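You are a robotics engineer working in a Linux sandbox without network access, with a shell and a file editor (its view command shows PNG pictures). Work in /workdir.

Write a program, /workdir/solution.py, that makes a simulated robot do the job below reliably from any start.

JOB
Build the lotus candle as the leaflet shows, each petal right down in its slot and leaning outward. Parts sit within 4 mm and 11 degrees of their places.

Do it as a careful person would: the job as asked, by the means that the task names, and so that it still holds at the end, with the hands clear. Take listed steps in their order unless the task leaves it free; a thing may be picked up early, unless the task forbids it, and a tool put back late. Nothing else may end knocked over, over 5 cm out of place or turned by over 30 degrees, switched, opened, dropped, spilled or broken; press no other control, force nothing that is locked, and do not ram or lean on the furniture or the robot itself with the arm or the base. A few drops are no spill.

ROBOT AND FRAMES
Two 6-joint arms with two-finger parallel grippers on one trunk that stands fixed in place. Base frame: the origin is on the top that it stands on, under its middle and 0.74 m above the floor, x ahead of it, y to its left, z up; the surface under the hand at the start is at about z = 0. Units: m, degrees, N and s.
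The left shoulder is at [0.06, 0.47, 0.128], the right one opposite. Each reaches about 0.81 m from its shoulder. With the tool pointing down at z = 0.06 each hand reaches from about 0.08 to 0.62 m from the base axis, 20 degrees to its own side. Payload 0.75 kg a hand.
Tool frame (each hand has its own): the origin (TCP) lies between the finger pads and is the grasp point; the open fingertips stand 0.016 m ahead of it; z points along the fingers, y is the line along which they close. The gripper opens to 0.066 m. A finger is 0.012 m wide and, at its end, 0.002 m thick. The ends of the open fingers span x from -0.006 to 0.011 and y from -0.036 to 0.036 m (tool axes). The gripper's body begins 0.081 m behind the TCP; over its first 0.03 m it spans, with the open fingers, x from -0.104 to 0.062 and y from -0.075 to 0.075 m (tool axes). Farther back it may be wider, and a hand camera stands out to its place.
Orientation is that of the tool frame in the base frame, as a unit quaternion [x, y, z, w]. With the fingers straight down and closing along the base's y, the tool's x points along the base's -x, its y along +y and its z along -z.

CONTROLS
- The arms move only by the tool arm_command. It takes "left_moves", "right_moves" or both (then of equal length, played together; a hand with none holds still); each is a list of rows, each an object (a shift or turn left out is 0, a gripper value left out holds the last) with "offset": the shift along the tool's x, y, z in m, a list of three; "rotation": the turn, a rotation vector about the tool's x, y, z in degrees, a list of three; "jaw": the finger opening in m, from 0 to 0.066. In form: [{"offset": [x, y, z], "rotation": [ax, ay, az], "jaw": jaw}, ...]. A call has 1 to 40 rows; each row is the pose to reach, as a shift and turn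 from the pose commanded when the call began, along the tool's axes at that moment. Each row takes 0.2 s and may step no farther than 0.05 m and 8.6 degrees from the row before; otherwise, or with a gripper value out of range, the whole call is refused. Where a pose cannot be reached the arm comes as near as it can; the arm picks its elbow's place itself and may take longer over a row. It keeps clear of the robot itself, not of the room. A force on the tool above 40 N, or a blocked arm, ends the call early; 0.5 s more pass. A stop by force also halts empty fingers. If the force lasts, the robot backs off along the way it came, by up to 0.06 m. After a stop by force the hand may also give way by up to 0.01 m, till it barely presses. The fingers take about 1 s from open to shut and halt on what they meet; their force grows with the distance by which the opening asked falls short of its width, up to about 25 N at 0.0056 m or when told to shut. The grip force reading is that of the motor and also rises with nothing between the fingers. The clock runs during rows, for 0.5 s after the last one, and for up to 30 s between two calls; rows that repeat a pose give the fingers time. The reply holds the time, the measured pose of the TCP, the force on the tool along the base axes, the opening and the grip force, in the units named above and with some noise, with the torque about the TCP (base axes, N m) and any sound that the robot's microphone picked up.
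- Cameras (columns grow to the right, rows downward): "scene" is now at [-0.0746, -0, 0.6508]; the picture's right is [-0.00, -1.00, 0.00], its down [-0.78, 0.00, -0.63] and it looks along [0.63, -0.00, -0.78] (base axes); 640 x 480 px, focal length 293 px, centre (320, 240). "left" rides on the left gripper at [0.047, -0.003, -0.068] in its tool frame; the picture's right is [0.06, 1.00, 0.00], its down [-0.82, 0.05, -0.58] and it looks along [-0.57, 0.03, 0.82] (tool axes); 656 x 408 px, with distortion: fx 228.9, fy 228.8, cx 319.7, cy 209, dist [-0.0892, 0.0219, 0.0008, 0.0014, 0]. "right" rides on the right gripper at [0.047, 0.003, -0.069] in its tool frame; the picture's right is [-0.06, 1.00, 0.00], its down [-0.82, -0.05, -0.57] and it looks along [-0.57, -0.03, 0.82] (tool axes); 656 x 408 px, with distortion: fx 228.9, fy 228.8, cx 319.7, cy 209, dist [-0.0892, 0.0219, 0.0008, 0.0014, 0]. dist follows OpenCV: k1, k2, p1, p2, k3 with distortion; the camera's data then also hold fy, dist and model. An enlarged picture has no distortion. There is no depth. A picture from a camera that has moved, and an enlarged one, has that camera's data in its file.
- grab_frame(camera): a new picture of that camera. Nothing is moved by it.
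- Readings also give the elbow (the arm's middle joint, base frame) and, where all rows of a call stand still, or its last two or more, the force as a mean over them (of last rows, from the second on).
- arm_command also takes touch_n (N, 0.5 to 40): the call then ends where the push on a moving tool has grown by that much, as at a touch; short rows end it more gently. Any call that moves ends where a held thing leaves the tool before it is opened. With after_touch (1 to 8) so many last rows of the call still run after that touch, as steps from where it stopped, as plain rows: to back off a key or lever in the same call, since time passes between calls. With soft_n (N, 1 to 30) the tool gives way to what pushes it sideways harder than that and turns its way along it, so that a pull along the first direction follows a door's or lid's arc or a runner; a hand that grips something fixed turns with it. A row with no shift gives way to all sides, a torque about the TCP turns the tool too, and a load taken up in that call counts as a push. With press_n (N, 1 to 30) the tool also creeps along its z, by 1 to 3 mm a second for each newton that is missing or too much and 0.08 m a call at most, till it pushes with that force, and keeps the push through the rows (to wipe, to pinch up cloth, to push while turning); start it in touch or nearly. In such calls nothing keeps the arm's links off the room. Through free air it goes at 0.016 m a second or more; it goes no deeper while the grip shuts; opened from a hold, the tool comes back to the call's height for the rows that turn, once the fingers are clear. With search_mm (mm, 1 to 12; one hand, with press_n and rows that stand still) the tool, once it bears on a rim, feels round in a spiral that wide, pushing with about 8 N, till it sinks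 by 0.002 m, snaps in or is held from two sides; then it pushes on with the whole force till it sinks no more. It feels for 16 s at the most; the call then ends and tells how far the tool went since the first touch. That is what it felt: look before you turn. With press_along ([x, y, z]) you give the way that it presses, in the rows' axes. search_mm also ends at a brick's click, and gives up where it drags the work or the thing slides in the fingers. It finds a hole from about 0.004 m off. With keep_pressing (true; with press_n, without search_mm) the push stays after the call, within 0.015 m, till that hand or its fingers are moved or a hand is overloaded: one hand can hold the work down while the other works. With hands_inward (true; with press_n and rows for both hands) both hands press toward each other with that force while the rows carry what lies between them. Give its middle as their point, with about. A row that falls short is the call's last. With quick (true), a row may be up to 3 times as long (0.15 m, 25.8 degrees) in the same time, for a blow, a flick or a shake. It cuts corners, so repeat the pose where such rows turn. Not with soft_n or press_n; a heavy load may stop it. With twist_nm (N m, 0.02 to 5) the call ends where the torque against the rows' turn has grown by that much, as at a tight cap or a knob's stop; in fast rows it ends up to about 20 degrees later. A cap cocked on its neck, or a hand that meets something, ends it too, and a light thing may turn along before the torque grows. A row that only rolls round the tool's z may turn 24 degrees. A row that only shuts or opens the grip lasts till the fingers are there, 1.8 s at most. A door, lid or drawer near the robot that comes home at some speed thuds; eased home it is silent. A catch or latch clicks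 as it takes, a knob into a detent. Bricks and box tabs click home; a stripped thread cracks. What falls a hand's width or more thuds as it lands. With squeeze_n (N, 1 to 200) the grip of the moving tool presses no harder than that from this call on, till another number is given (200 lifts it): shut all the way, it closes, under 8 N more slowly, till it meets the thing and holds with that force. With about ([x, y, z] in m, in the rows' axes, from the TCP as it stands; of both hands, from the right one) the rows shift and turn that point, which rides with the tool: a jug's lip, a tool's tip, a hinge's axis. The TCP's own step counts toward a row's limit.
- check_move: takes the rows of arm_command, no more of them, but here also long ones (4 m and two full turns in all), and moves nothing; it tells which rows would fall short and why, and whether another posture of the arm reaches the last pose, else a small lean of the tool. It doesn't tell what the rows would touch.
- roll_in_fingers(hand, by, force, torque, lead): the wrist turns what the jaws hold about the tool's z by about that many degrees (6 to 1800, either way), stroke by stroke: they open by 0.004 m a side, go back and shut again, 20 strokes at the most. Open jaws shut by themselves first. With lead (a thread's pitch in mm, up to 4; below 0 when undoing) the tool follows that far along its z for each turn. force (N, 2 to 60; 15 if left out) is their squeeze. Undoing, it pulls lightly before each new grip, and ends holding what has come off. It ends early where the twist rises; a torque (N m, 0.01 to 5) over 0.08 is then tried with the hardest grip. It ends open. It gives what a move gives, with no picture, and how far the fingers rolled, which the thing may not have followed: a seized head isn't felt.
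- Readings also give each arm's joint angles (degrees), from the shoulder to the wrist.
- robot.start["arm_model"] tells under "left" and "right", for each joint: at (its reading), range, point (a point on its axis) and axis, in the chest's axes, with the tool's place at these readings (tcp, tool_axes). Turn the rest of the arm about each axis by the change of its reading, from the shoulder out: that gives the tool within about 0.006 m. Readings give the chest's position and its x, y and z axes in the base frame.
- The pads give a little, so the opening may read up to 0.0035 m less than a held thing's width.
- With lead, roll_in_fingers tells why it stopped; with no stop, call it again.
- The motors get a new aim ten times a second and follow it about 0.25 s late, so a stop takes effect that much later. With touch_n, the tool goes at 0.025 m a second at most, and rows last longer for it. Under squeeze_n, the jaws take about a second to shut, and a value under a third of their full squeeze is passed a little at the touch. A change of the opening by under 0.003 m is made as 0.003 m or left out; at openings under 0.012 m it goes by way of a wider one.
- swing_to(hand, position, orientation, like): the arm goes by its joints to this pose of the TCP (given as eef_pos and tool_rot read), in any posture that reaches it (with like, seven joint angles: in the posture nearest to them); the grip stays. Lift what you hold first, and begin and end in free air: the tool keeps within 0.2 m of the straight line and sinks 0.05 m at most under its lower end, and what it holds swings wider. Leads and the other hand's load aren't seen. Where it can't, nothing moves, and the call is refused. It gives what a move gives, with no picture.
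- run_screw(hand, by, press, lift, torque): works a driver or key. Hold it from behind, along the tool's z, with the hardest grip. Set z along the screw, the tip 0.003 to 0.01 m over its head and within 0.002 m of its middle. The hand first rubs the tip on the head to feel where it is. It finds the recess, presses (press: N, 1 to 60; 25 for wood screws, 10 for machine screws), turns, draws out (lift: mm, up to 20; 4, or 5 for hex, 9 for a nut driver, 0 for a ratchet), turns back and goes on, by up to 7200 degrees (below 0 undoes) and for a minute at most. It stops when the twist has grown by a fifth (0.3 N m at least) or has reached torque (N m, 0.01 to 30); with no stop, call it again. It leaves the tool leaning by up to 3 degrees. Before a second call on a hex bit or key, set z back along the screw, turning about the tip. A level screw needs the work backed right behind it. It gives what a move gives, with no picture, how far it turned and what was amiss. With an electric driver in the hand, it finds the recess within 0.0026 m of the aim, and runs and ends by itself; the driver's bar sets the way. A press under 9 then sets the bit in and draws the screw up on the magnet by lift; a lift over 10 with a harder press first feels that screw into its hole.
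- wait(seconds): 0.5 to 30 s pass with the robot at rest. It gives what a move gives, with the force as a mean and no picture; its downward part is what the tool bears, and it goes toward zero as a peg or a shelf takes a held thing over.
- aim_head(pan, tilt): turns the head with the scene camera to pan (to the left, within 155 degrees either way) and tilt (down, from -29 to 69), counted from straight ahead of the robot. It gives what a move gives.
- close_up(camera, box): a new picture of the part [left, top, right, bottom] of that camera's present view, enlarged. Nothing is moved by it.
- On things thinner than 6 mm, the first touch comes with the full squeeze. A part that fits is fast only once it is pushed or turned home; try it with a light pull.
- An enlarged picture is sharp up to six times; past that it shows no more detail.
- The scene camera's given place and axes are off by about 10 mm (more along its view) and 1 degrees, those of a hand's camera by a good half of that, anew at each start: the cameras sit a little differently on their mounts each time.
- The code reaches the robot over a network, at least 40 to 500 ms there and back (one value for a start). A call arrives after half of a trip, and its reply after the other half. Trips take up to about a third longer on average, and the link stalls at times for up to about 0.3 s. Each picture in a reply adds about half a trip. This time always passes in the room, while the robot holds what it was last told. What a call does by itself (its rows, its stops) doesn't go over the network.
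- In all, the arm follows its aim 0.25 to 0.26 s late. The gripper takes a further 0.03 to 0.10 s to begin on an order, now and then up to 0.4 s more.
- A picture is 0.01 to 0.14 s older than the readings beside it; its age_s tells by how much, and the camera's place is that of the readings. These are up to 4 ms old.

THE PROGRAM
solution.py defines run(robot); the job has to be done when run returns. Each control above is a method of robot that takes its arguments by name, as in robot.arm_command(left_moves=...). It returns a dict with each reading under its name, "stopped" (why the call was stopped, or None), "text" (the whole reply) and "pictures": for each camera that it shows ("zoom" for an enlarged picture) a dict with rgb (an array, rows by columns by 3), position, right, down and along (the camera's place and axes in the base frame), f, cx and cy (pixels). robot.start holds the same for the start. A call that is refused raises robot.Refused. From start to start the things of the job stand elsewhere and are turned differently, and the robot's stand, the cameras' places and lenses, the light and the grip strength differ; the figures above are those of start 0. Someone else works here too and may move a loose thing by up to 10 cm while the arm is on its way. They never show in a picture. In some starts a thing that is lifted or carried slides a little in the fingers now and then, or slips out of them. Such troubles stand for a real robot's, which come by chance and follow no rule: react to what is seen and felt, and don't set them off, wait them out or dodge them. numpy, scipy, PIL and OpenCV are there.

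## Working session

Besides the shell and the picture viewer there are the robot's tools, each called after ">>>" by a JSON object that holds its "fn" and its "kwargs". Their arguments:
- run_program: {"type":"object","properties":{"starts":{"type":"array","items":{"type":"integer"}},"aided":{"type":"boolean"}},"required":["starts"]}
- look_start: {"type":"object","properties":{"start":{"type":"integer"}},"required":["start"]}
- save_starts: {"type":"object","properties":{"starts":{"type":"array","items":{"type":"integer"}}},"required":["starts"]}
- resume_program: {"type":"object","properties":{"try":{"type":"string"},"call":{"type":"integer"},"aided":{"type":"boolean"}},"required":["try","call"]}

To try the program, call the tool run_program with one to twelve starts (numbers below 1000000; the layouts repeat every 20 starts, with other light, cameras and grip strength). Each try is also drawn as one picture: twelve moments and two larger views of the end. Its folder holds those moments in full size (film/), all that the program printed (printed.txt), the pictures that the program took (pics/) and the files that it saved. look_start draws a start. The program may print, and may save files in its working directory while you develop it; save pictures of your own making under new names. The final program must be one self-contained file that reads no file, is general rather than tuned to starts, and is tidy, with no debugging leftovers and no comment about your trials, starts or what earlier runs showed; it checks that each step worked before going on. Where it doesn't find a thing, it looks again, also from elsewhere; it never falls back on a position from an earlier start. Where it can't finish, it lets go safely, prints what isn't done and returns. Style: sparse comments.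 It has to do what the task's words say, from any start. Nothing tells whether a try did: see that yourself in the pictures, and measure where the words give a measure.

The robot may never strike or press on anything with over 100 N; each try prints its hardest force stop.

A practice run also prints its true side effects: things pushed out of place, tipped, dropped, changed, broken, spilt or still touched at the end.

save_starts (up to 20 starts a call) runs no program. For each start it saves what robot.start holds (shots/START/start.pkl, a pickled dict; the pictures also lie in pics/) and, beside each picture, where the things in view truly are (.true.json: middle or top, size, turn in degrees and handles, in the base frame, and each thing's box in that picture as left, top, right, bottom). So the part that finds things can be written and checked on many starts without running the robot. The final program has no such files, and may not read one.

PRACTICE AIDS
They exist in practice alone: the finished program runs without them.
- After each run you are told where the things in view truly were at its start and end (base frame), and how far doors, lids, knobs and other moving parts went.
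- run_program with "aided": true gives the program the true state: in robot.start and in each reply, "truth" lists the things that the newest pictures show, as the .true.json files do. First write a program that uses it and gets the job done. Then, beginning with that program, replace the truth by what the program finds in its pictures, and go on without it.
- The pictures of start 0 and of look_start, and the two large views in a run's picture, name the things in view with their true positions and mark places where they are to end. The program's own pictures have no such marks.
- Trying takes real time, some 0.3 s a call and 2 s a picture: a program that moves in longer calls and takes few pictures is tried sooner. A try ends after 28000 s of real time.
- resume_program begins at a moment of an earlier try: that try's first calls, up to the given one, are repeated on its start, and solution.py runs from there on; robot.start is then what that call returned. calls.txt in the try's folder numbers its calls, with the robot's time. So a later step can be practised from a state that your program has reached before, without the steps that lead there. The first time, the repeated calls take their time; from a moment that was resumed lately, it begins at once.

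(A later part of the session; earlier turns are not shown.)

```bash
cd /workdir && cat src/plan.py src/route.py
```

```text
# ---------------------------------------------------------------- planning

DOWN = ry(math.pi)
STANDOFF, HOVER = 40 * MM, 30 * MM
WIDE, NARROW, FORK = 13 * MM, 6 * MM, 13 * MM
BEST_PITCH = -10
DETOUR, AIMLESS, STAGE = 4.0, 12.0, 20.0
DOUBT = 40 * MM


class Grip:
    """The tool's pose in a part's frame, with the two points that the pads touch."""

    def __init__(self, pose, contacts, cost, slack=WIDE):
        self.pose, self.contacts, self.cost = pose, contacts, cost
        self.width = norm(contacts[0] - contacts[1])
        self.opening = self.width + slack
        self.pinches = self.width < 1.5 * PINCH

    def at(self, pose, slack=WIDE):
        return Grip(pose, self.contacts, self.cost, slack)

    @property
    def pitch(self):
        return math.atan2(-self.pose[0, 2], -self.pose[2, 2])

    @property
    def sees_foot(self):
        """Whether the camera looks at the part's inner side, as it must for seating."""
        across = self.width > 20 * MM and abs(self.pose[1, 1]) > math.cos(30 * DEG)
        return across and self.pose[0, 0] < 0 and -56 * DEG < self.pitch < 16 * DEG

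    def off_centre(self):
        return abs(apply(inv(self.pose), self.contacts)[:, 1].mean())

    def spare(self):
        """How far the contacts lie inside the pads' edges."""
        x, _, z = apply(inv(self.pose), self.contacts).T
        return float(np.minimum(FINGERTIP - z, pad_half_width(z) - np.abs(x - PAD_MIDDLE)).min())


def pad_half_width(z):
    return 6 * MM + 0.27 * (FINGERTIP - z)


def skews_of(shape):
    """Turns of the closing line: about the tab, across it, in the blade's plane and out of it."""
    skews = [np.zeros(3)]
    if shape.kind in RINGS:
        lying = ry(shape.flat[0])
        for axis, angles in [([0, 0, 1], (10, 20)), ([1, 0, 0], (11, 22)), (lying[2, :3], (8, 16, 23)), (lying[0, :3], (16,))]:
            skews += [np.array(axis) * side * angle * DEG for angle in angles for side in (1, -1)]
    return skews


def grips_of(shape):
    grips = []
    for rank, (site, half, depth) in enumerate(shape.sites):
        contacts = apply(site, np.outer([1, -1], [0, half, 0]))
        pitches = range(-180, 180, 10 if half > PINCH / 2 else 20)
        for pitch, skew, flip in itertools.product(pitches, skews_of(shape) if rank < 2 else [np.zeros(3)], (0, math.pi)):
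            pose = site @ to_pose(np.r_[0, 0, 0, skew]) @ ry(pitch * DEG) @ DOWN @ rz(flip) @ shift(-PAD_MIDDLE, 0, -depth)
            grip = Grip(pose, contacts, (norm(skew) / (14 * DEG)) ** 2 + min(rank ** 2, 4))
            x, y, z = apply(inv(grip.pose), shape.cloud).T
            between = (z < FINGERTIP) & (np.abs(x - PAD_MIDDLE) < pad_half_width(z))
            if np.abs(y[between]).max() < half + 1.2 * MM and z.min() > -60 * MM and grip.spare() > 2 * MM:
                grips.append(grip)
    return sorted(grips, key=lambda grip: grip.cost)


GRIPS = {kind: grips_of(shape) for kind, shape in SHAPES.items()}
SEATING_GRIPS = {kind: [grip for grip in grips if grip.sees_foot] for kind, grips in GRIPS.items()}
WAYS_DOWN = {kind: shape.ways_down() for kind, shape in SHAPES.items()}


def releases(kind, grip, slant=62 * DEG):
    """Those of the ways down that leave room for a hand with this grip, cheapest first."""
    found = []
    tips = np.vstack([finger_points(opening) for opening in (grip.width, grip.opening)])
    for cost, pose, stage in WAYS_DOWN[kind]:
        tool = pose @ grip.pose
        if -tool[2, 2] > math.cos(slant):
            drop = max(0.5 * MM, MM - apply(tool, tips)[:, 2].min(), 7 * MM - apply(tool, HAND_POINTS)[:, 2].min())
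            found += [(cost + stage * STAGE + drop / (5 * MM), moved(pose, [0, 0, drop]), stage)] * int(drop < 9 * MM)
    return sorted(found, key=lambda way: way[0])


def leans(angles):
    """Upright, and tipped by each of these angles (degrees) to eight sides."""
    return [np.eye(4)] + [rz(i * 45 * DEG) @ rx(angle * DEG) @ rz(-i * 45 * DEG) for angle in angles for i in range(8)]


def arm_points(arm, q):
    """Points along the underside of the forearm."""
    frames = arm.kin.frames(q)
    line = np.linspace(frames[2][:3, 3], frames[4][:3, 3], 12)
    return (line[:, None] + circle(6) * 30 * MM - [0, 0, 30 * MM]).reshape(-1, 3)


def folds_onto_itself(arm, q):
    if q[4] < 90 * DEG:
        return False
    frames = arm.kin.frames(q)
    x, y, z = apply(inv(frames[4] @ ry(-q[4])) @ frames[-1], HAND_POINTS[HAND_POINTS[:, 2] > -0.145]).T
    return bool(np.any((x < 0) & (np.hypot(y, z) < 40 * MM)))


def leeway(arm, q, opening=JAW_OPEN):
    """The hand's room toward the foot of its own arm; with less than DOUBT the robot may hold it back."""
    points = apply(arm.kin.forward(q - arm.offset), np.vstack([HAND_POINTS, finger_points(opening)]))
    return np.linalg.norm(points - arm.kin.shoulder + [0, 0, 0.1], axis=1).min() - 97 * MM


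class Hop:
    """One arm takes a part from the pose source by that grip, for a slot or for the table."""

    def __init__(self, cost, arm, part, source, grip, slot=None):
        self.cost, self.arm, self.part, self.source, self.grip, self.slot = cost, arm, part, source, grip, slot
        self.goal = slot
        self.tries = 0

    @property
    def grips(self):
        """Whether the shut fingers have anything between them."""
        return self.arm.opening > 0.12 * self.grip.width


Laying = namedtuple("Laying", "cost pose rested")


class Planner:
    """Chooses grips and places in the room as it is now. A lenient one keeps smaller margins."""

    def __init__(self, room, arms, lenient=False):
        self.room, self.arms = room, arms
        self.margin = (1.2 if lenient else 4) * DEG
        self.body_gap = (0 if lenient else 4) * MM
        self.grow = (0 if lenient else 2) * MM
        self.least_spare = (-0.6 if lenient else 1.5) * MM
        self.slant = (74 if lenient else 62) * DEG
        self.floor = room.floor(self.grow)
        self.known = {}

    def remember(self, key, compute):
            self.known[key] = compute()

    def maps(self, without):
        """The heights without that part: as they are, and with room to spare."""
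        def compute():
            heights = self.room.heights(without, self.grow)
            return heights, heights.grown(4 * MM)

        return self.remember(("maps", without), compute)

    def strain(self, arm, tool, grip, rise, without):
        """The cost of having the hand there and of leaving along its axis or straight up."""
        q = arm.solve(tool, self.margin)
        if q is None or folds_onto_itself(arm, q):
            return NEVER
        exits = [tool @ shift(z=-STANDOFF), moved(tool, [0, 0, rise])]
        postures = [q] + [arm.kin.inverse(T, q) for T in exits]
        if not all(arm.allows(p, self.margin) for p in postures):
            return NEVER
        room = min(leeway(arm, p, grip.opening) for p in postures[:2])
        if room < 8 * MM or self.room.is_vain(tool):
            return NEVER
        poses = [tool, tool @ shift(z=-STANDOFF / 2), exits[0]]
        tips = np.vstack([finger_points(grip.opening), finger_points(grip.width)])
        fingers = np.vstack([apply(T, tips) for T in poses])
        body = np.vstack([apply(T, HAND_POINTS) for T in poses] + [arm_points(arm, q)]) - [0, 0, self.body_gap + MM]
        tight, roomy = self.maps(without)
        if tight.clearance(fingers) < 0 or tight.clearance(body) < 0:
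            return NEVER
        crowded = 0.7 * (roomy.clearance(fingers) < 0) + 0.7 * (roomy.clearance(body - [0, 0, 4 * MM]) < 0)
        stretched = max(0.0, 1 - (min(p[2] for p in postures) - 25 * DEG) / (25 * DEG))
        cramped = 8 * max(0.0, 1 - room / DOUBT) ** 1.5 + 0.5 * max(0.0, 1 - arm.kin.margin(q - arm.offset) / (15 * DEG))
        return crowded + stretched + cramped

    def rise_needed(self, tool, grip, without):
        """How far the tool must rise for its fingertips to clear what the part lies on."""
        tips = np.vstack([both_sides(FINGER[0], opening) for opening in (grip.width, grip.opening)]).reshape(-1, 3)
        return max(0.0, 0.7 * MM - self.maps(without)[0].clearance(apply(tool, tips)))

    def pick(self, arm, part, grip, without):
        def compute():
            best = None
            for slack, turned in itertools.product((WIDE, NARROW), part.shape.turns):
                source = part.pose @ turned
                tool = source @ grip.pose
                if tool[2, 2] > -0.45 or (best and slack == NARROW):
                    continue
                tool = moved(tool, [0, 0, self.rise_needed(tool, grip.at(tool, slack), without)])
                fitted = grip.at(inv(source) @ tool, slack)
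                spare = fitted.spare()
                if spare > self.least_spare and fitted.off_centre() < 0.3 * slack:
                    cost = grip.cost * (1 if part.sunk else 1.5) + max(0.0, 1 - spare / (4 * MM), 3 - spare / (0.6 * MM))
                    cost += self.strain(arm, tool, fitted, 25 * MM, without) + 1.5 * (slack == NARROW)
                    if cost < (best.cost if best else NEVER):
                        best = Hop(cost, arm, part, source, fitted)
            return best

        return self.remember(("pick", arm, part, grip), compute)

    def seating(self, arm, grip, slot, without=None):
        """The cost of seating a part held like that, and the best of its seats."""
        def compute():
            shape, seat = SHAPES[slot[0]], self.room.seat(slot)
            options = [(self.strain(arm, seat @ turned @ grip.pose, grip, HOVER + shape.depth, without), turned)
                       for turned in shape.turns]
            cost, turned = min(options, key=lambda option: option[0])
            return cost + ((grip.pitch / DEG - BEST_PITCH) / 32) ** 2, turned

        return self.remember(("seat", arm, grip, slot), compute) if grip.sees_foot else (NEVER, None)

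    def direct(self, part, slot, without):
        """The best hop that takes the part straight to the slot, or None."""
        best, gone = None, without if without and self.room.over_base(without.middle, 0.07) else None
        for grip, arm in itertools.product(SEATING_GRIPS[slot[0]], self.arms):
            limit = best.cost if best else NEVER
            if grip.cost < limit and grip.cost + self.seating(arm, grip, slot, gone)[0] < limit:
                hop = self.pick(arm, part, grip, without)
                cost = hop.cost + self.seating(arm, grip, slot, gone)[0] if hop else NEVER
                if cost < limit:
                    best = Hop(cost, arm, part, hop.source, hop.grip, slot)
        return best

    def openness(self, without):
        """How far each spot of the table is from whatever stands on it."""
        bare = (self.maps(without)[0].grid == 0).astype(np.uint8)
        return Heights(cv2.distanceTransform(bare, cv2.DIST_L2, 3) * MM)

    def from_shoulders(self, points):
        return np.min([np.linalg.norm((points - shoulder)[..., :2], axis=-1) for shoulder in self.room.shoulders], 0)

    def free_spots(self, without):
        def compute():
            grid = np.array(list(itertools.product(np.arange(0.08, 0.5, 0.01), np.arange(-0.5, 0.5, 0.01), [0])))
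            free = self.openness(without).at(grid) * (self.from_shoulders(grid) > 0.24)
            order = np.argsort(0.25 * np.abs(grid[:, 1]) - np.minimum(free, 0.09))
            spots = []
            for point in grid[order][free[order] > 48 * MM]:
                if len(spots) < 12 and all(norm(point - other) > 55 * MM for other in spots):
                    spots.append(point)
            return spots

        return self.remember(("spots", without), compute)

    def lyings(self, shape, stage, without):
        """Free places, each with such a part as it would lie there: on the table, or propped on a rack's edge."""
        def compute():
            pose = shape.resting(ry(shape.stages[stage]))
            if stage == 0 and shape.prop_gap:
                edges = [levelled(rack) @ rz(angle * DEG) @ shift(-RACK_HALF - shape.prop_gap, y)
                         for rack in self.room.racks for angle in range(0, 360, 90) for y in np.linspace(-0.08, 0.08, 9)]
                places = [place for place in edges if on_table(place[:3, 3], 0.07)
                          and self.maps(without)[1].clearance(apply(place @ pose, shape.cloud)) > -7.5 * MM]
            else:
                places = [shift(*spot) @ rz(yaw * DEG) for spot in self.free_spots(without) for yaw in range(0, 360, 30)]
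            return [(place, Part(shape, place @ pose)) for place in places]

        return self.remember(("lyings", shape, stage, without), compute)

    def onward(self, lying, stage, slots, without):
        """The cost of the next hop from there: to one of the slots, or to an earlier stage."""
        kind = lying.shape.kind
        if stage:
            grips = self.remember(("turning", kind, stage), lambda: [
                grip for grip in GRIPS[kind] if grip.cost in (0, 1) and any(way[2] < stage for way in releases(kind, grip))])
            hops = [self.pick(arm, lying, grip, without) for grip in grips for arm in self.arms]
        else:
            hops = [self.direct(lying, slot, without) for slot in slots]
        return min([hop.cost for hop in hops if hop] + [AIMLESS + 5 * abs(lying.pose[1, 3])])

    def rests(self, part, stage, slots):
        """The lyings, each with the cost of going on from there; best first."""
        def compute():
            found = [(self.onward(lying, stage, slots, part), place, lying.pose)
                     for place, lying in self.lyings(part.shape, stage, part)]
            return sorted(found, key=lambda option: option[0])

        return self.remember(("rests", part, stage, tuple(slots)), compute)

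    def laying(self, arm, part, grip, slots, limit=NEVER):
        """The best way, cheaper than the limit, to lay the held part down and go on from there; or None."""
        best = None
        for cost, pose, stage in releases(part.shape.kind, grip, self.slant)[:4]:
            for onward, place, rested in self.rests(part, stage, slots) if cost < limit else []:
                if cost + onward >= limit:
                    break
                total = cost + onward + self.strain(arm, place @ pose @ grip.pose, grip, STANDOFF, part)
                if total < limit:
                    best, limit = Laying(total, place @ pose, rested), total
        return best

    def detour(self, part, slots):
        """The best hop that lays the part where it can be taken anew, at the worst just as it hangs; or None."""
        picks = filter(None, (self.pick(arm, part, grip, part) for grip in GRIPS[part.shape.kind] for arm in self.arms))
        options = [(hop.cost + min([way[0] for way in releases(part.shape.kind, hop.grip, self.slant)] + [4 * STAGE]), hop)
                   for hop in picks]
        best = None
        for _, hop in sorted(options, key=lambda option: option[0])[:24]:
            limit = best.cost if best else NEVER
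            laying = self.laying(hop.arm, part, hop.grip, slots, limit - hop.cost)
            cost = hop.cost + (laying.cost if laying else 4 * STAGE)
            if cost < limit:
                best = Hop(cost, hop.arm, part, hop.source, hop.grip)
        return best

    def slides(self, part):
        """The best level shift in each direction that the part is free to slide in; most open end first."""
        heights, openness = self.maps(part)[0], self.openness(part)
        points = apply(part.pose, part.shape.cloud)
        snagged = np.sum(points[:, 2] + 2 * MM < heights.at(points))
        found = []
        for way in circle(24):
            ends = []
            for far in np.arange(0.005, 0.16, 0.005):
                end = part.middle + way * far
                if np.sum(points[:, 2] + 2 * MM < heights.at(points + way * far)) > snagged + 3 or not on_table(end, 0.06):
                    break
                reach = self.from_shoulders(end)
                gain = min(openness.at(end), 0.05) + min(reach, 0.22) - max(reach - 0.45, 0) - 0.1 * far
                if far > 0.02:
                    ends.append((gain, way * far))
            found += sorted(ends, key=lambda option: -option[0])[:1]
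        return [offset for _, offset in sorted(found, key=lambda option: -option[0])]

    def push(self, part):
        """An arm, the tool pose with its fingertips behind the part, and the shift that pushes the part clear."""
        points = apply(part.pose, part.shape.cloud) - part.middle * [1, 1, 0]
        fork = Grip(np.eye(4), np.zeros((2, 3)), 0.0, FORK)
        tips = both_sides(FINGER[0], FORK).reshape(-1, 3)
        arms = [arm for arm in self.arms if norm(part.middle - arm.kin.shoulder) < 0.68]
        slides = self.slides(part)
        tried = part.failures % max(len(slides), 1)
        for offset in slides[tried:] + slides[:tried]:
            way = unit(offset)
            lane = points[np.abs(np.cross(points, way)[:, 2]) < FORK]
            options = []
            for arm, lean, yaw in itertools.product(arms, leans((20, 40)), range(0, 360, 30)):
                tool = lean @ rz(yaw * DEG) @ DOWN @ shift(-PAD_MIDDLE, 0, -FINGERTIP)
                back = (lane @ way).min() - (apply(tool, tips) @ way).max() - 7 * MM
                tool = moved(tool, part.middle * [1, 1, 0] + way * back)
                tool = moved(tool, [0, 0, 2 * MM - self.floor.clearance(apply(tool, tips))])
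                if apply(tool, tips)[:, 2].min() < lane[:, 2].max() - 1.5 * MM:
                    cost = self.strain(arm, tool, fork, STANDOFF, None) + tilt(lean) + abs(tool[:3, 1] @ way)
                    if cost < NEVER:
                        options.append((cost, arm, tool))
            best = None
            for cost, arm, tool in sorted(options, key=lambda option: option[0])[:16]:
                steps = np.arange(0.01, norm(offset) + 0.012, 0.01)
                free = list(itertools.takewhile(
                    lambda far: self.strain(arm, moved(tool, way * far), fork, STANDOFF, part) < NEVER, steps))
                if len(free) > 2 and (best is None or free[-1] > norm(best[2]) + 0.025):
                    best = arm, tool, way * free[-1]
            if best:
                return best
        return None

    def next_hop(self, parts, slots, later):
        """Shares the parts out among these slots and the later ones, and returns the easiest hop for these."""
        if not parts:
            return None
        if parts[0].shape.kind != slots[0][0]:
            return self.detour(parts[0], self.room.free_slots(parts[0].shape.kind)[:1])
        hops = [[self.direct(part, slot, part) for slot in slots + later] for part in parts]
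        costs = np.array([[hop.cost if hop else NEVER for hop in row] for row in hops])
        for j in np.flatnonzero(costs.max(0) > DETOUR):
            samples = self.lyings(parts[0].shape, 0, None)[:48]
            relayed = min([self.onward(lying, 0, [(slots + later)[j]], None) for _, lying in samples], default=AIMLESS)
            costs[:, j] = np.minimum(costs[:, j], DETOUR + relayed)
        costs += [[part.failures] for part in parts]
        costs[:, len(slots):] = 0.8 * costs[:, len(slots):] + 10
        for _, i, j in sorted((costs[i, j], i, j) for i, j in zip(*linear_sum_assignment(costs)) if j < len(slots)):
            hop = hops[i][j]
            if hop is None or hop.cost > DETOUR:
                other = self.detour(parts[i], [slots[j]])
                hop = other if other and (hop is None or other.cost + DETOUR / 2 < hop.cost) else hop
            if hop:
                hop.goal = slots[j]
                return hop
        direct = [hop for row in hops for hop in row[:len(slots)] if hop]
        others = direct or filter(None, (self.detour(part, slots) for part in parts))
        return min(others, key=lambda hop: hop.cost, default=None)


# ---------------------------------------------------------------- ways through the air

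PARK = np.array([0, -25, 85, 0, 100, 0]) * DEG
CRUISE = 0.112
SIGHT = unit(np.array([0, -0.33, 1]))


class Router:
    """Finds ways for a hand, given with its load as points in the tool's frame."""

    def __init__(self, arm, heights, points, margin):
        self.arm, self.points, self.margin = arm, points, margin
        self.tight, self.roomy = heights, heights.grown(margin)

    def clearance(self, heights, q):
        return heights.clearance(np.vstack([apply(self.arm.kin.forward(q), self.points), arm_points(self.arm, q)]))

    def clear(self, heights, a, b, least=0.0):
        far, turned = gap(self.arm.kin.forward(a), self.arm.kin.forward(b))
        postures = np.linspace(a, b, int(max(far / (6 * MM), np.abs(b - a).max() / (3 * DEG))) + 2)
        return all(self.clearance(heights, q) > least for start in range(8) for q in postures[start::8])

    def lifted(self, q, height, pull=0.0, swerve=0.0):
        """The posture with the hand's lowest point that high, drawn toward the shoulder or off that line."""
        kin = self.arm.kin
        T = kin.forward(q)
        inward = unit((kin.shoulder - kin.frames(q)[4][:3, 3]) * [1, 1, 0])
        offset = apply(rz(swerve), inward * pull) + [0, 0, max(height - apply(T, self.points)[:, 2].min(), 0.0)]
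        for extra in (0, 0.01, 0.02, 0.035, 0.05, 0.08):
            high = kin.inverse(moved(T, offset + inward * extra), q)
            if self.arm.allows(high, 0.5 * DEG) and not folds_onto_itself(self.arm, high):
                return high
        high = q.copy()
        while apply(kin.forward(high), self.points)[:, 2].min() < height and high[1] > -80 * DEG:
            high[1] -= 2 * DEG
        return high

    def exits(self, q):
        """High postures that the hand reaches from q without touching anything, the plainest first."""
        least = min(self.clearance(self.tight, q), 0.0) - 1.5 * MM
        sidesteps = [(0, 0)] + list(itertools.product((0.04, 0.1), np.array([0, 70, -70, 140, -140]) * DEG))
        for rise, (pull, swerve) in itertools.product((0, 0.03, 0.07, 0.14), sidesteps):
            high = self.lifted(q, CRUISE + rise, pull, swerve)
            if self.clearance(self.roomy, high) > 0 and self.clear(self.tight, q, high, least):
                if not pull or leeway(self.arm, high) > DOUBT:
                    yield high

    def retreat(self, highs):
        """One of these postures from which the arm can draw in, and the drawn-in posture."""
        for high in highs:
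            drawn_in = np.r_[high[0], PARK[1:5], high[5]]
            if self.clear(self.roomy, high, drawn_in):
                return [high, drawn_in]
        return None

    def way(self, goal):
        """The high postures by which the hand crosses over to the goal, or None."""
        for count in (1, 4, 50):
            firsts, lasts = (list(itertools.islice(self.exits(q), count)) for q in (self.arm.q, goal))
            for i, j in sorted(itertools.product(range(len(firsts)), range(len(lasts))), key=sum)[:150]:
                if self.clear(self.roomy, firsts[i], lasts[j]):
                    return [firsts[i], lasts[j]]
            out, back = (self.retreat(highs) if count > 1 else None for highs in (firsts, lasts))
            if out and back and self.clear(self.roomy, out[1], back[1]):
                return out + back[::-1]
        return None

    def viewpoints(self, point, distances, slant):
        """Postures in free air from which the camera sees the point, each with the direction of sight."""
        found = []
        for far, lean, yaw in itertools.product(distances, leans((18, 36)), range(0, 360, 20)):
            T = lean @ rz(yaw * DEG) @ DOWN
            camera = T @ self.arm.mount
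            ray = camera[:3, :3] @ SIGHT
            T = moved(T, point - ray * far - camera[:3, 3])
            q = self.arm.solve(T, 6 * DEG) if -ray[2] > math.cos(slant) else None
            if q is None or folds_onto_itself(self.arm, q) or self.clearance(self.roomy, q) < 0:
                continue
            if apply(T, self.points)[:, 2].min() > 2 * self.margin and leeway(self.arm, q) > DOUBT:
                found.append((q, ray))
        return found


def most_different(postures, count):
    spread = np.array(postures) * [1, 1, 1, 1.5, 1.5, 0.7]
    chosen = [0]
    while len(chosen) < min(count, len(postures)):
        chosen.append(int(np.min([np.linalg.norm(spread - spread[i], axis=1) for i in chosen], 0).argmax()))
    return [postures[i] for i in chosen]
```

```bash
cd /workdir && cat src/eyes.py
```

```text
# ---------------------------------------------------------------- taking and reading pictures

FINGER_MASK = stack([(16, -4, 8, 0, 2), (-38, -25, 21, 3.5, 24), (-50, -29, 29, 3.5, 27)])
BALL = unit(np.array([p for p in itertools.product((-1, 0, 1), repeat=3) if any(p)], float))
NAMES = {"blue": "blue petal", "pink": "pink petal", "white": "white petal", "wax": "candle"}
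NEEDED = {"blue": 8, "pink": 6, "white": 4, "wax": 1}


@contextmanager
def covering(view, masks):
    """Hides those parts of the view for a while."""
    before = view.covered
    view.covered = before.copy()
    for mask in masks:
        view.covered |= cv2.dilate(mask, disc(3))
    try:
        yield
    finally:
        view.covered = before


def distance_to(view, part):
    return norm(part.middle - view.pose[:3, 3])


class Flower:
    """The base and what is seated in it, as one rigid model."""

    def __init__(self, model, room):
        self.model = model
        self.members = [(part.shape, inv(room.base) @ part.pose) for part in room.seated.values()]

    def outline(self, view, pose):
        blue = [shape.rim(view, pose @ T)[1:] for shape, T in self.members if shape.kind == "blue"]
        if len(blue) < 4:
            return self.model.outline(view, pose)
        return *(np.vstack(column) for column in zip(*blue)), view.share("blue")

    def match(self, view, pose, reach, fine):
        found = []
        eye = apply(inv(pose), view.pose[:3, 3])
        with covering(view, []):
            for shape, T in sorted(self.members, key=lambda member: norm(apply(member[1], member[0].middle) - eye)):
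                with shape.above(shape.depth + MM):
                    found.append(shape.match(view, pose @ T, reach, fine))
                found[-1].points = apply(T, found[-1].points)
                view.covered |= shape.mask(view, pose @ T)
            edges = self.model.match(view, pose, reach, fine)
        for name in ("points", "normals", "weights", "targets"):
            setattr(edges, name, np.concatenate([getattr(one, name) for one in found + [edges]]))
        return edges


class Eyes:
    def __init__(self, link, room):
        self.link, self.room = link, room
        self.model = BaseModel()
        self.head = link.robot.start["pictures"]["scene"]
        self.correction = np.eye(4)
        self.cast = self.overview = None
        self.phantoms = []

    def zoom(self, camera, box):
        return self.link.call("close_up", camera=camera, box=[int(edge) for edge in box])["pictures"]["zoom"]

    def zoom_on(self, camera, picture, middle, radius):
        size = np.array(picture["rgb"].shape[1::-1])
        half = size * min(max(radius / size[1], 0.085), 0.5)
        corner = np.clip(middle - half, 0, size - 2 * half)
        return self.zoom(camera, np.r_[corner, corner + 2 * half])

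    def scene(self):
        """The head camera's whole view, at twice its size."""
        h, w = np.array(self.head["rgb"].shape[:2]) // 2
        tiles = [[self.zoom("scene", [x, y, x + w, y + h]) for x in (0, w)] for y in (0, h)]
        picture = dict(tiles[0][0], rgb=np.vstack([np.hstack([tile["rgb"] for tile in row]) for row in tiles]))
        cast = rough_cast(picture["rgb"]) if self.cast is None else self.cast
        self.overview = View(picture, given_pose(picture) @ self.correction, cast)
        return self.overview

    def scene_at(self, point, radius, arm=None):
        """The head camera's view of what lies within radius of the point, with that arm covered."""
        scene = self.overview
        ratio = self.head["f"] / scene.f
        picture = self.zoom_on("scene", self.head, scene.project(point) * ratio, radius * scene.scale(point) * ratio)
        view = View(picture, scene.pose, scene.cast)
        if arm:
            joints = [T[:3, 3] + BALL * 45 * MM for T in arm.kin.frames(arm.q)[1:5]]
            hand = apply(arm.pose, np.vstack([HAND_POINTS, finger_points(arm.opening)]))
            for points in (hand, np.vstack(joints[:2]), np.vstack(joints[1:])):
                view.cover(points)
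        return view

    def hand(self, arm, point, radius, holding=False):
        """A hand camera's view of what lies within radius of the point, with the fingers covered."""
        whole = self.link.robot.start["pictures"][arm.side]
        local = apply(inv(arm.pose @ arm.mount), point)
        depth = max(local[2], 0.02)
        ideal = local[:2] / depth
        bent = ideal / (1 - whole["dist"][0] * (ideal @ ideal))
        picture = self.zoom_on(arm.side, whole, bent * whole["f"] + [whole["cx"], whole["cy"]], radius / depth * whole["f"])
        view = View(picture, arm.pose @ arm.mount, arm.cast, arm.read)
        for finger in both_sides(FINGER_MASK.reshape(-1, 3), arm.opening):
            view.cover(apply(arm.pose, finger[finger[:, 0] > 0] if holding else finger))
        if self.room.behind_leaflet(point) * self.room.behind_leaflet(view.pose[:3, 3]) < 0:
            view.cover(apply(self.room.leaflet, LEAFLET.points))
        view.covered = cv2.dilate(view.covered, disc(2))
        return view

    def masks(self, view, parts):
        ahead = inv(view.pose)
        return [part.shape.mask(view, part.pose) for part in parts if apply(ahead, part.middle)[2] > 0.04]

    def in_front(self, view, part):
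        """Masks of the other parts that hide this one or would be taken for it."""
        return self.masks(view, [other for other in self.room.parts if other is not part and (
            other.shape is part.shape or distance_to(view, other) < distance_to(view, part))])

    def fit_part(self, view, part, prior, reaches, sunk=False):
        shape = part.shape
        with covering(view, self.in_front(view, part)), shape.above(shape.depth + MM if sunk else -1):
            fit = align(shape, [view], prior.pose, prior, reaches)
            fit.score *= min(1.0, filling(shape, view, fit.pose) / 0.7)
            fit.area = view.share(shape.kind)[shape.mask(view, fit.pose) > view.covered].sum()
        return fit

    def fit_slots(self, view):
        """The base as a hand camera sees it, by its free slots and its rim."""
        self.model.filled = set(self.room.seated)
        prior = Prior(self.room.base, [3, 3, 2], 0.5)
        with covering(view, self.masks(view, self.room.parts)):
            return align(self.model, [view], prior.pose, prior, [3, 2, 2, 1, 1, 0.6, 0.6, 0.4, 0.4])

    def fit_flower(self, view, guess, turns, reach):
        self.model.filled = set(self.room.seated)
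        flower = Flower(self.model, self.room)
        tries = sorted((slide(flower, view, guess @ rz(angle * DEG), reach) for angle in turns), key=lambda t: -t[1])
        return max((align(flower, [view], pose, Prior(pose, [10, 10, 1], [0.3, 0.3, 5]), [5, 4, 3, 2, 1.5, 1, 0.6])
                    for pose, _ in tries[:3]), key=lambda fit: fit.score)

    def base_in_place(self, arm):
        """Whether that hand's camera, or else the head's, shows the base about where it was."""
        middle = self.room.base[:3, 3] + [0, 0, 0.035]
        for look in (lambda: self.hand(arm, middle, 0.1), lambda: self.scene_at(middle, 0.13, arm)):
            fit = self.fit_flower(look(), self.room.base, [0], 5)
            if fit.score > 0.45 and fit.count > 40:
                far, turned = gap(self.room.base, levelled(fit.pose))
                if far > 2.5 * MM or turned > 1.5 * DEG:
                    self.room.move_base(levelled(fit.pose))
                return True
        return False

    def identify(self, views, shape, point):
        """The part of that shape near the point, as these hand views show it, or None."""
        room = self.room
        for i, rack in enumerate(room.racks):
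            if np.abs(apply(inv(rack), point)[:2]).max() < 0.16:
                with ExitStack() as hiding:
                    for view in views:
                        hiding.enter_context(covering(view, self.masks(view, room.parts)))
                    room.racks[i] = align(RACK, views, rack, level_prior(rack, 2, 0.5), [4, 3, 2, 1.5]).pose
        best, top = None, 0.52
        for finder in [Finder(view, shape, room, room.parts) for view in views]:
            for anchor in sorted(finder.anchors(), key=lambda anchor: norm(anchor - finder.view.project(point)))[:2]:
                part, score = finder.part_at(anchor, views, 0.85) if top < 0.7 else (None, 0.0)
                if score > top:
                    best, top = part, score
        if best and not best.racked and not room.slot_of(best):
            best.pose = room.settled(best, finder.fit(best.pose, False, True, views).pose)
        if best:
            best.pose = shape.wick_up(views, best.pose) if shape.kind == "wax" else best.pose
            best.examined = True
        return best

    def sight_base(self):
        """The scene, and the bare base as it shows there; the head turns if it must."""
        for pan in (None, 25, -25):
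            if pan is not None:
                self.link.call("aim_head", pan=pan, tilt=50)
            scene = self.scene()
            spot = spot_base(scene)
            if spot is not None:
                close = self.scene_at(spot + [0, 0, 0.03], 0.125)
                fit = fit_base(self.model, close, shift(*spot), range(-90, 90, 6), 20)
                if fit.score > 0.45:
                    scene.cast = self.cast = self.model.colour_cast(close, fit.pose)
                    scene.shares.clear()
                    return scene, fit.pose
        raise Trouble("the base is not in sight")

    def anchor(self, scene, seen, base):
        """Corrects the head camera's pose so that the base, as seen, comes to lie at its true place."""
        corrected = base @ inv(seen) @ scene.pose
        self.correction = self.correction @ inv(scene.pose) @ corrected
        scene.pose, self.room.base = corrected, base

    def track_base(self, scene):
        """Follows the base if it has been moved."""
        base = self.room.base
        fit = self.fit_flower(self.scene_at(base[:3, 3] + [0, 0, 0.04], 0.13), base, [0], 4)
        if fit.score < 0.5:
            guesses = [self.fit_flower(scene, base, range(-20, 21, 10), 120).pose[:3, 3], spot_base(scene)]
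            for spot in (spot for spot in guesses if spot is not None and fit.score < 0.5):
                close = self.scene_at(spot + [0, 0, 0.04], 0.15)
                again = self.fit_flower(close, on_floor(*spot[:2], heading(base)), range(-42, 43, 6), 30)
                fit = max(fit, again, key=lambda one: one.score)
        if fit.score < 0.35:
            raise Trouble("the base is not in sight")
        if norm(fit.pose[:2, 3] - base[:2, 3]) > 1.5 * MM or abs(wrap(heading(fit.pose) - heading(base))) > DEG:
            self.room.move_base(levelled(fit.pose))

    def still_seated(self, view):
        """Frees the slots whose parts do not show in them."""
        for part in list(self.room.seated.values()):
            nearer = [other for other in self.room.parts if distance_to(view, other) < distance_to(view, part)]
            with covering(view, self.masks(view, nearer)):
                inside = outline_points(part.shape, view, part.pose)
                if view.shows(inside).mean() > 0.25 and filling(part.shape, view, part.pose) < 0.35:
                    self.room.parts.remove(part)

    def missed(self, part):
        """How often such a part has been looked for in vain at its place."""
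        return sum(other.shape is part.shape and norm(other.middle - part.middle) < 0.02 for other in self.phantoms)

    def believes(self, part, score):
        return self.missed(part) < (4 if score > 0.6 else 1)

    def adopt(self, part):
        """Adds a part that has been found; one that stands right in a free slot counts as seated."""
        part.slot = self.room.slot_of(part)
        self.room.parts.append(part)

    def survey(self):
        """Finds everything anew; the arms must be out of the way."""
        room, scene = self.room, self.scene()
        self.track_base(scene)
        room.racks = find_racks(scene) or room.racks
        if room.seated:
            self.still_seated(self.scene_at(room.base[:3, 3] + [0, 0, 0.05], 0.13))
        earlier, room.parts = room.parts, list(room.seated.values())
        for kind, shape in SHAPES.items():
            wanted = NEEDED[kind] - sum(slot[0] == kind for slot in room.seated)
            found = Finder(scene, shape, room, room.seated.values()).parts() if wanted else []
            real = [part for part, score in sorted(found, key=lambda pair: -pair[1]) if self.believes(part, score)]
            unseen = [old for old in earlier if old.shape is shape and old.examined and not old.slot
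                      and all(norm(old.middle - part.middle) > 0.02 for part in real)]
            for part in (real + unseen)[:wanted]:
                near = [old for old in earlier if old.shape is shape and norm(old.middle - part.middle) < 0.02]
                part.failures = max([old.failures for old in near], default=0)
                same = [old for old in near if old.examined and not old.slot and gap(old.pose, part.pose)[1] < 15 * DEG
                        and norm((old.middle - part.middle)[:2]) < 6 * MM]
                room.parts.append(same[0] if same else part)
        room.clutter = 0.0
```

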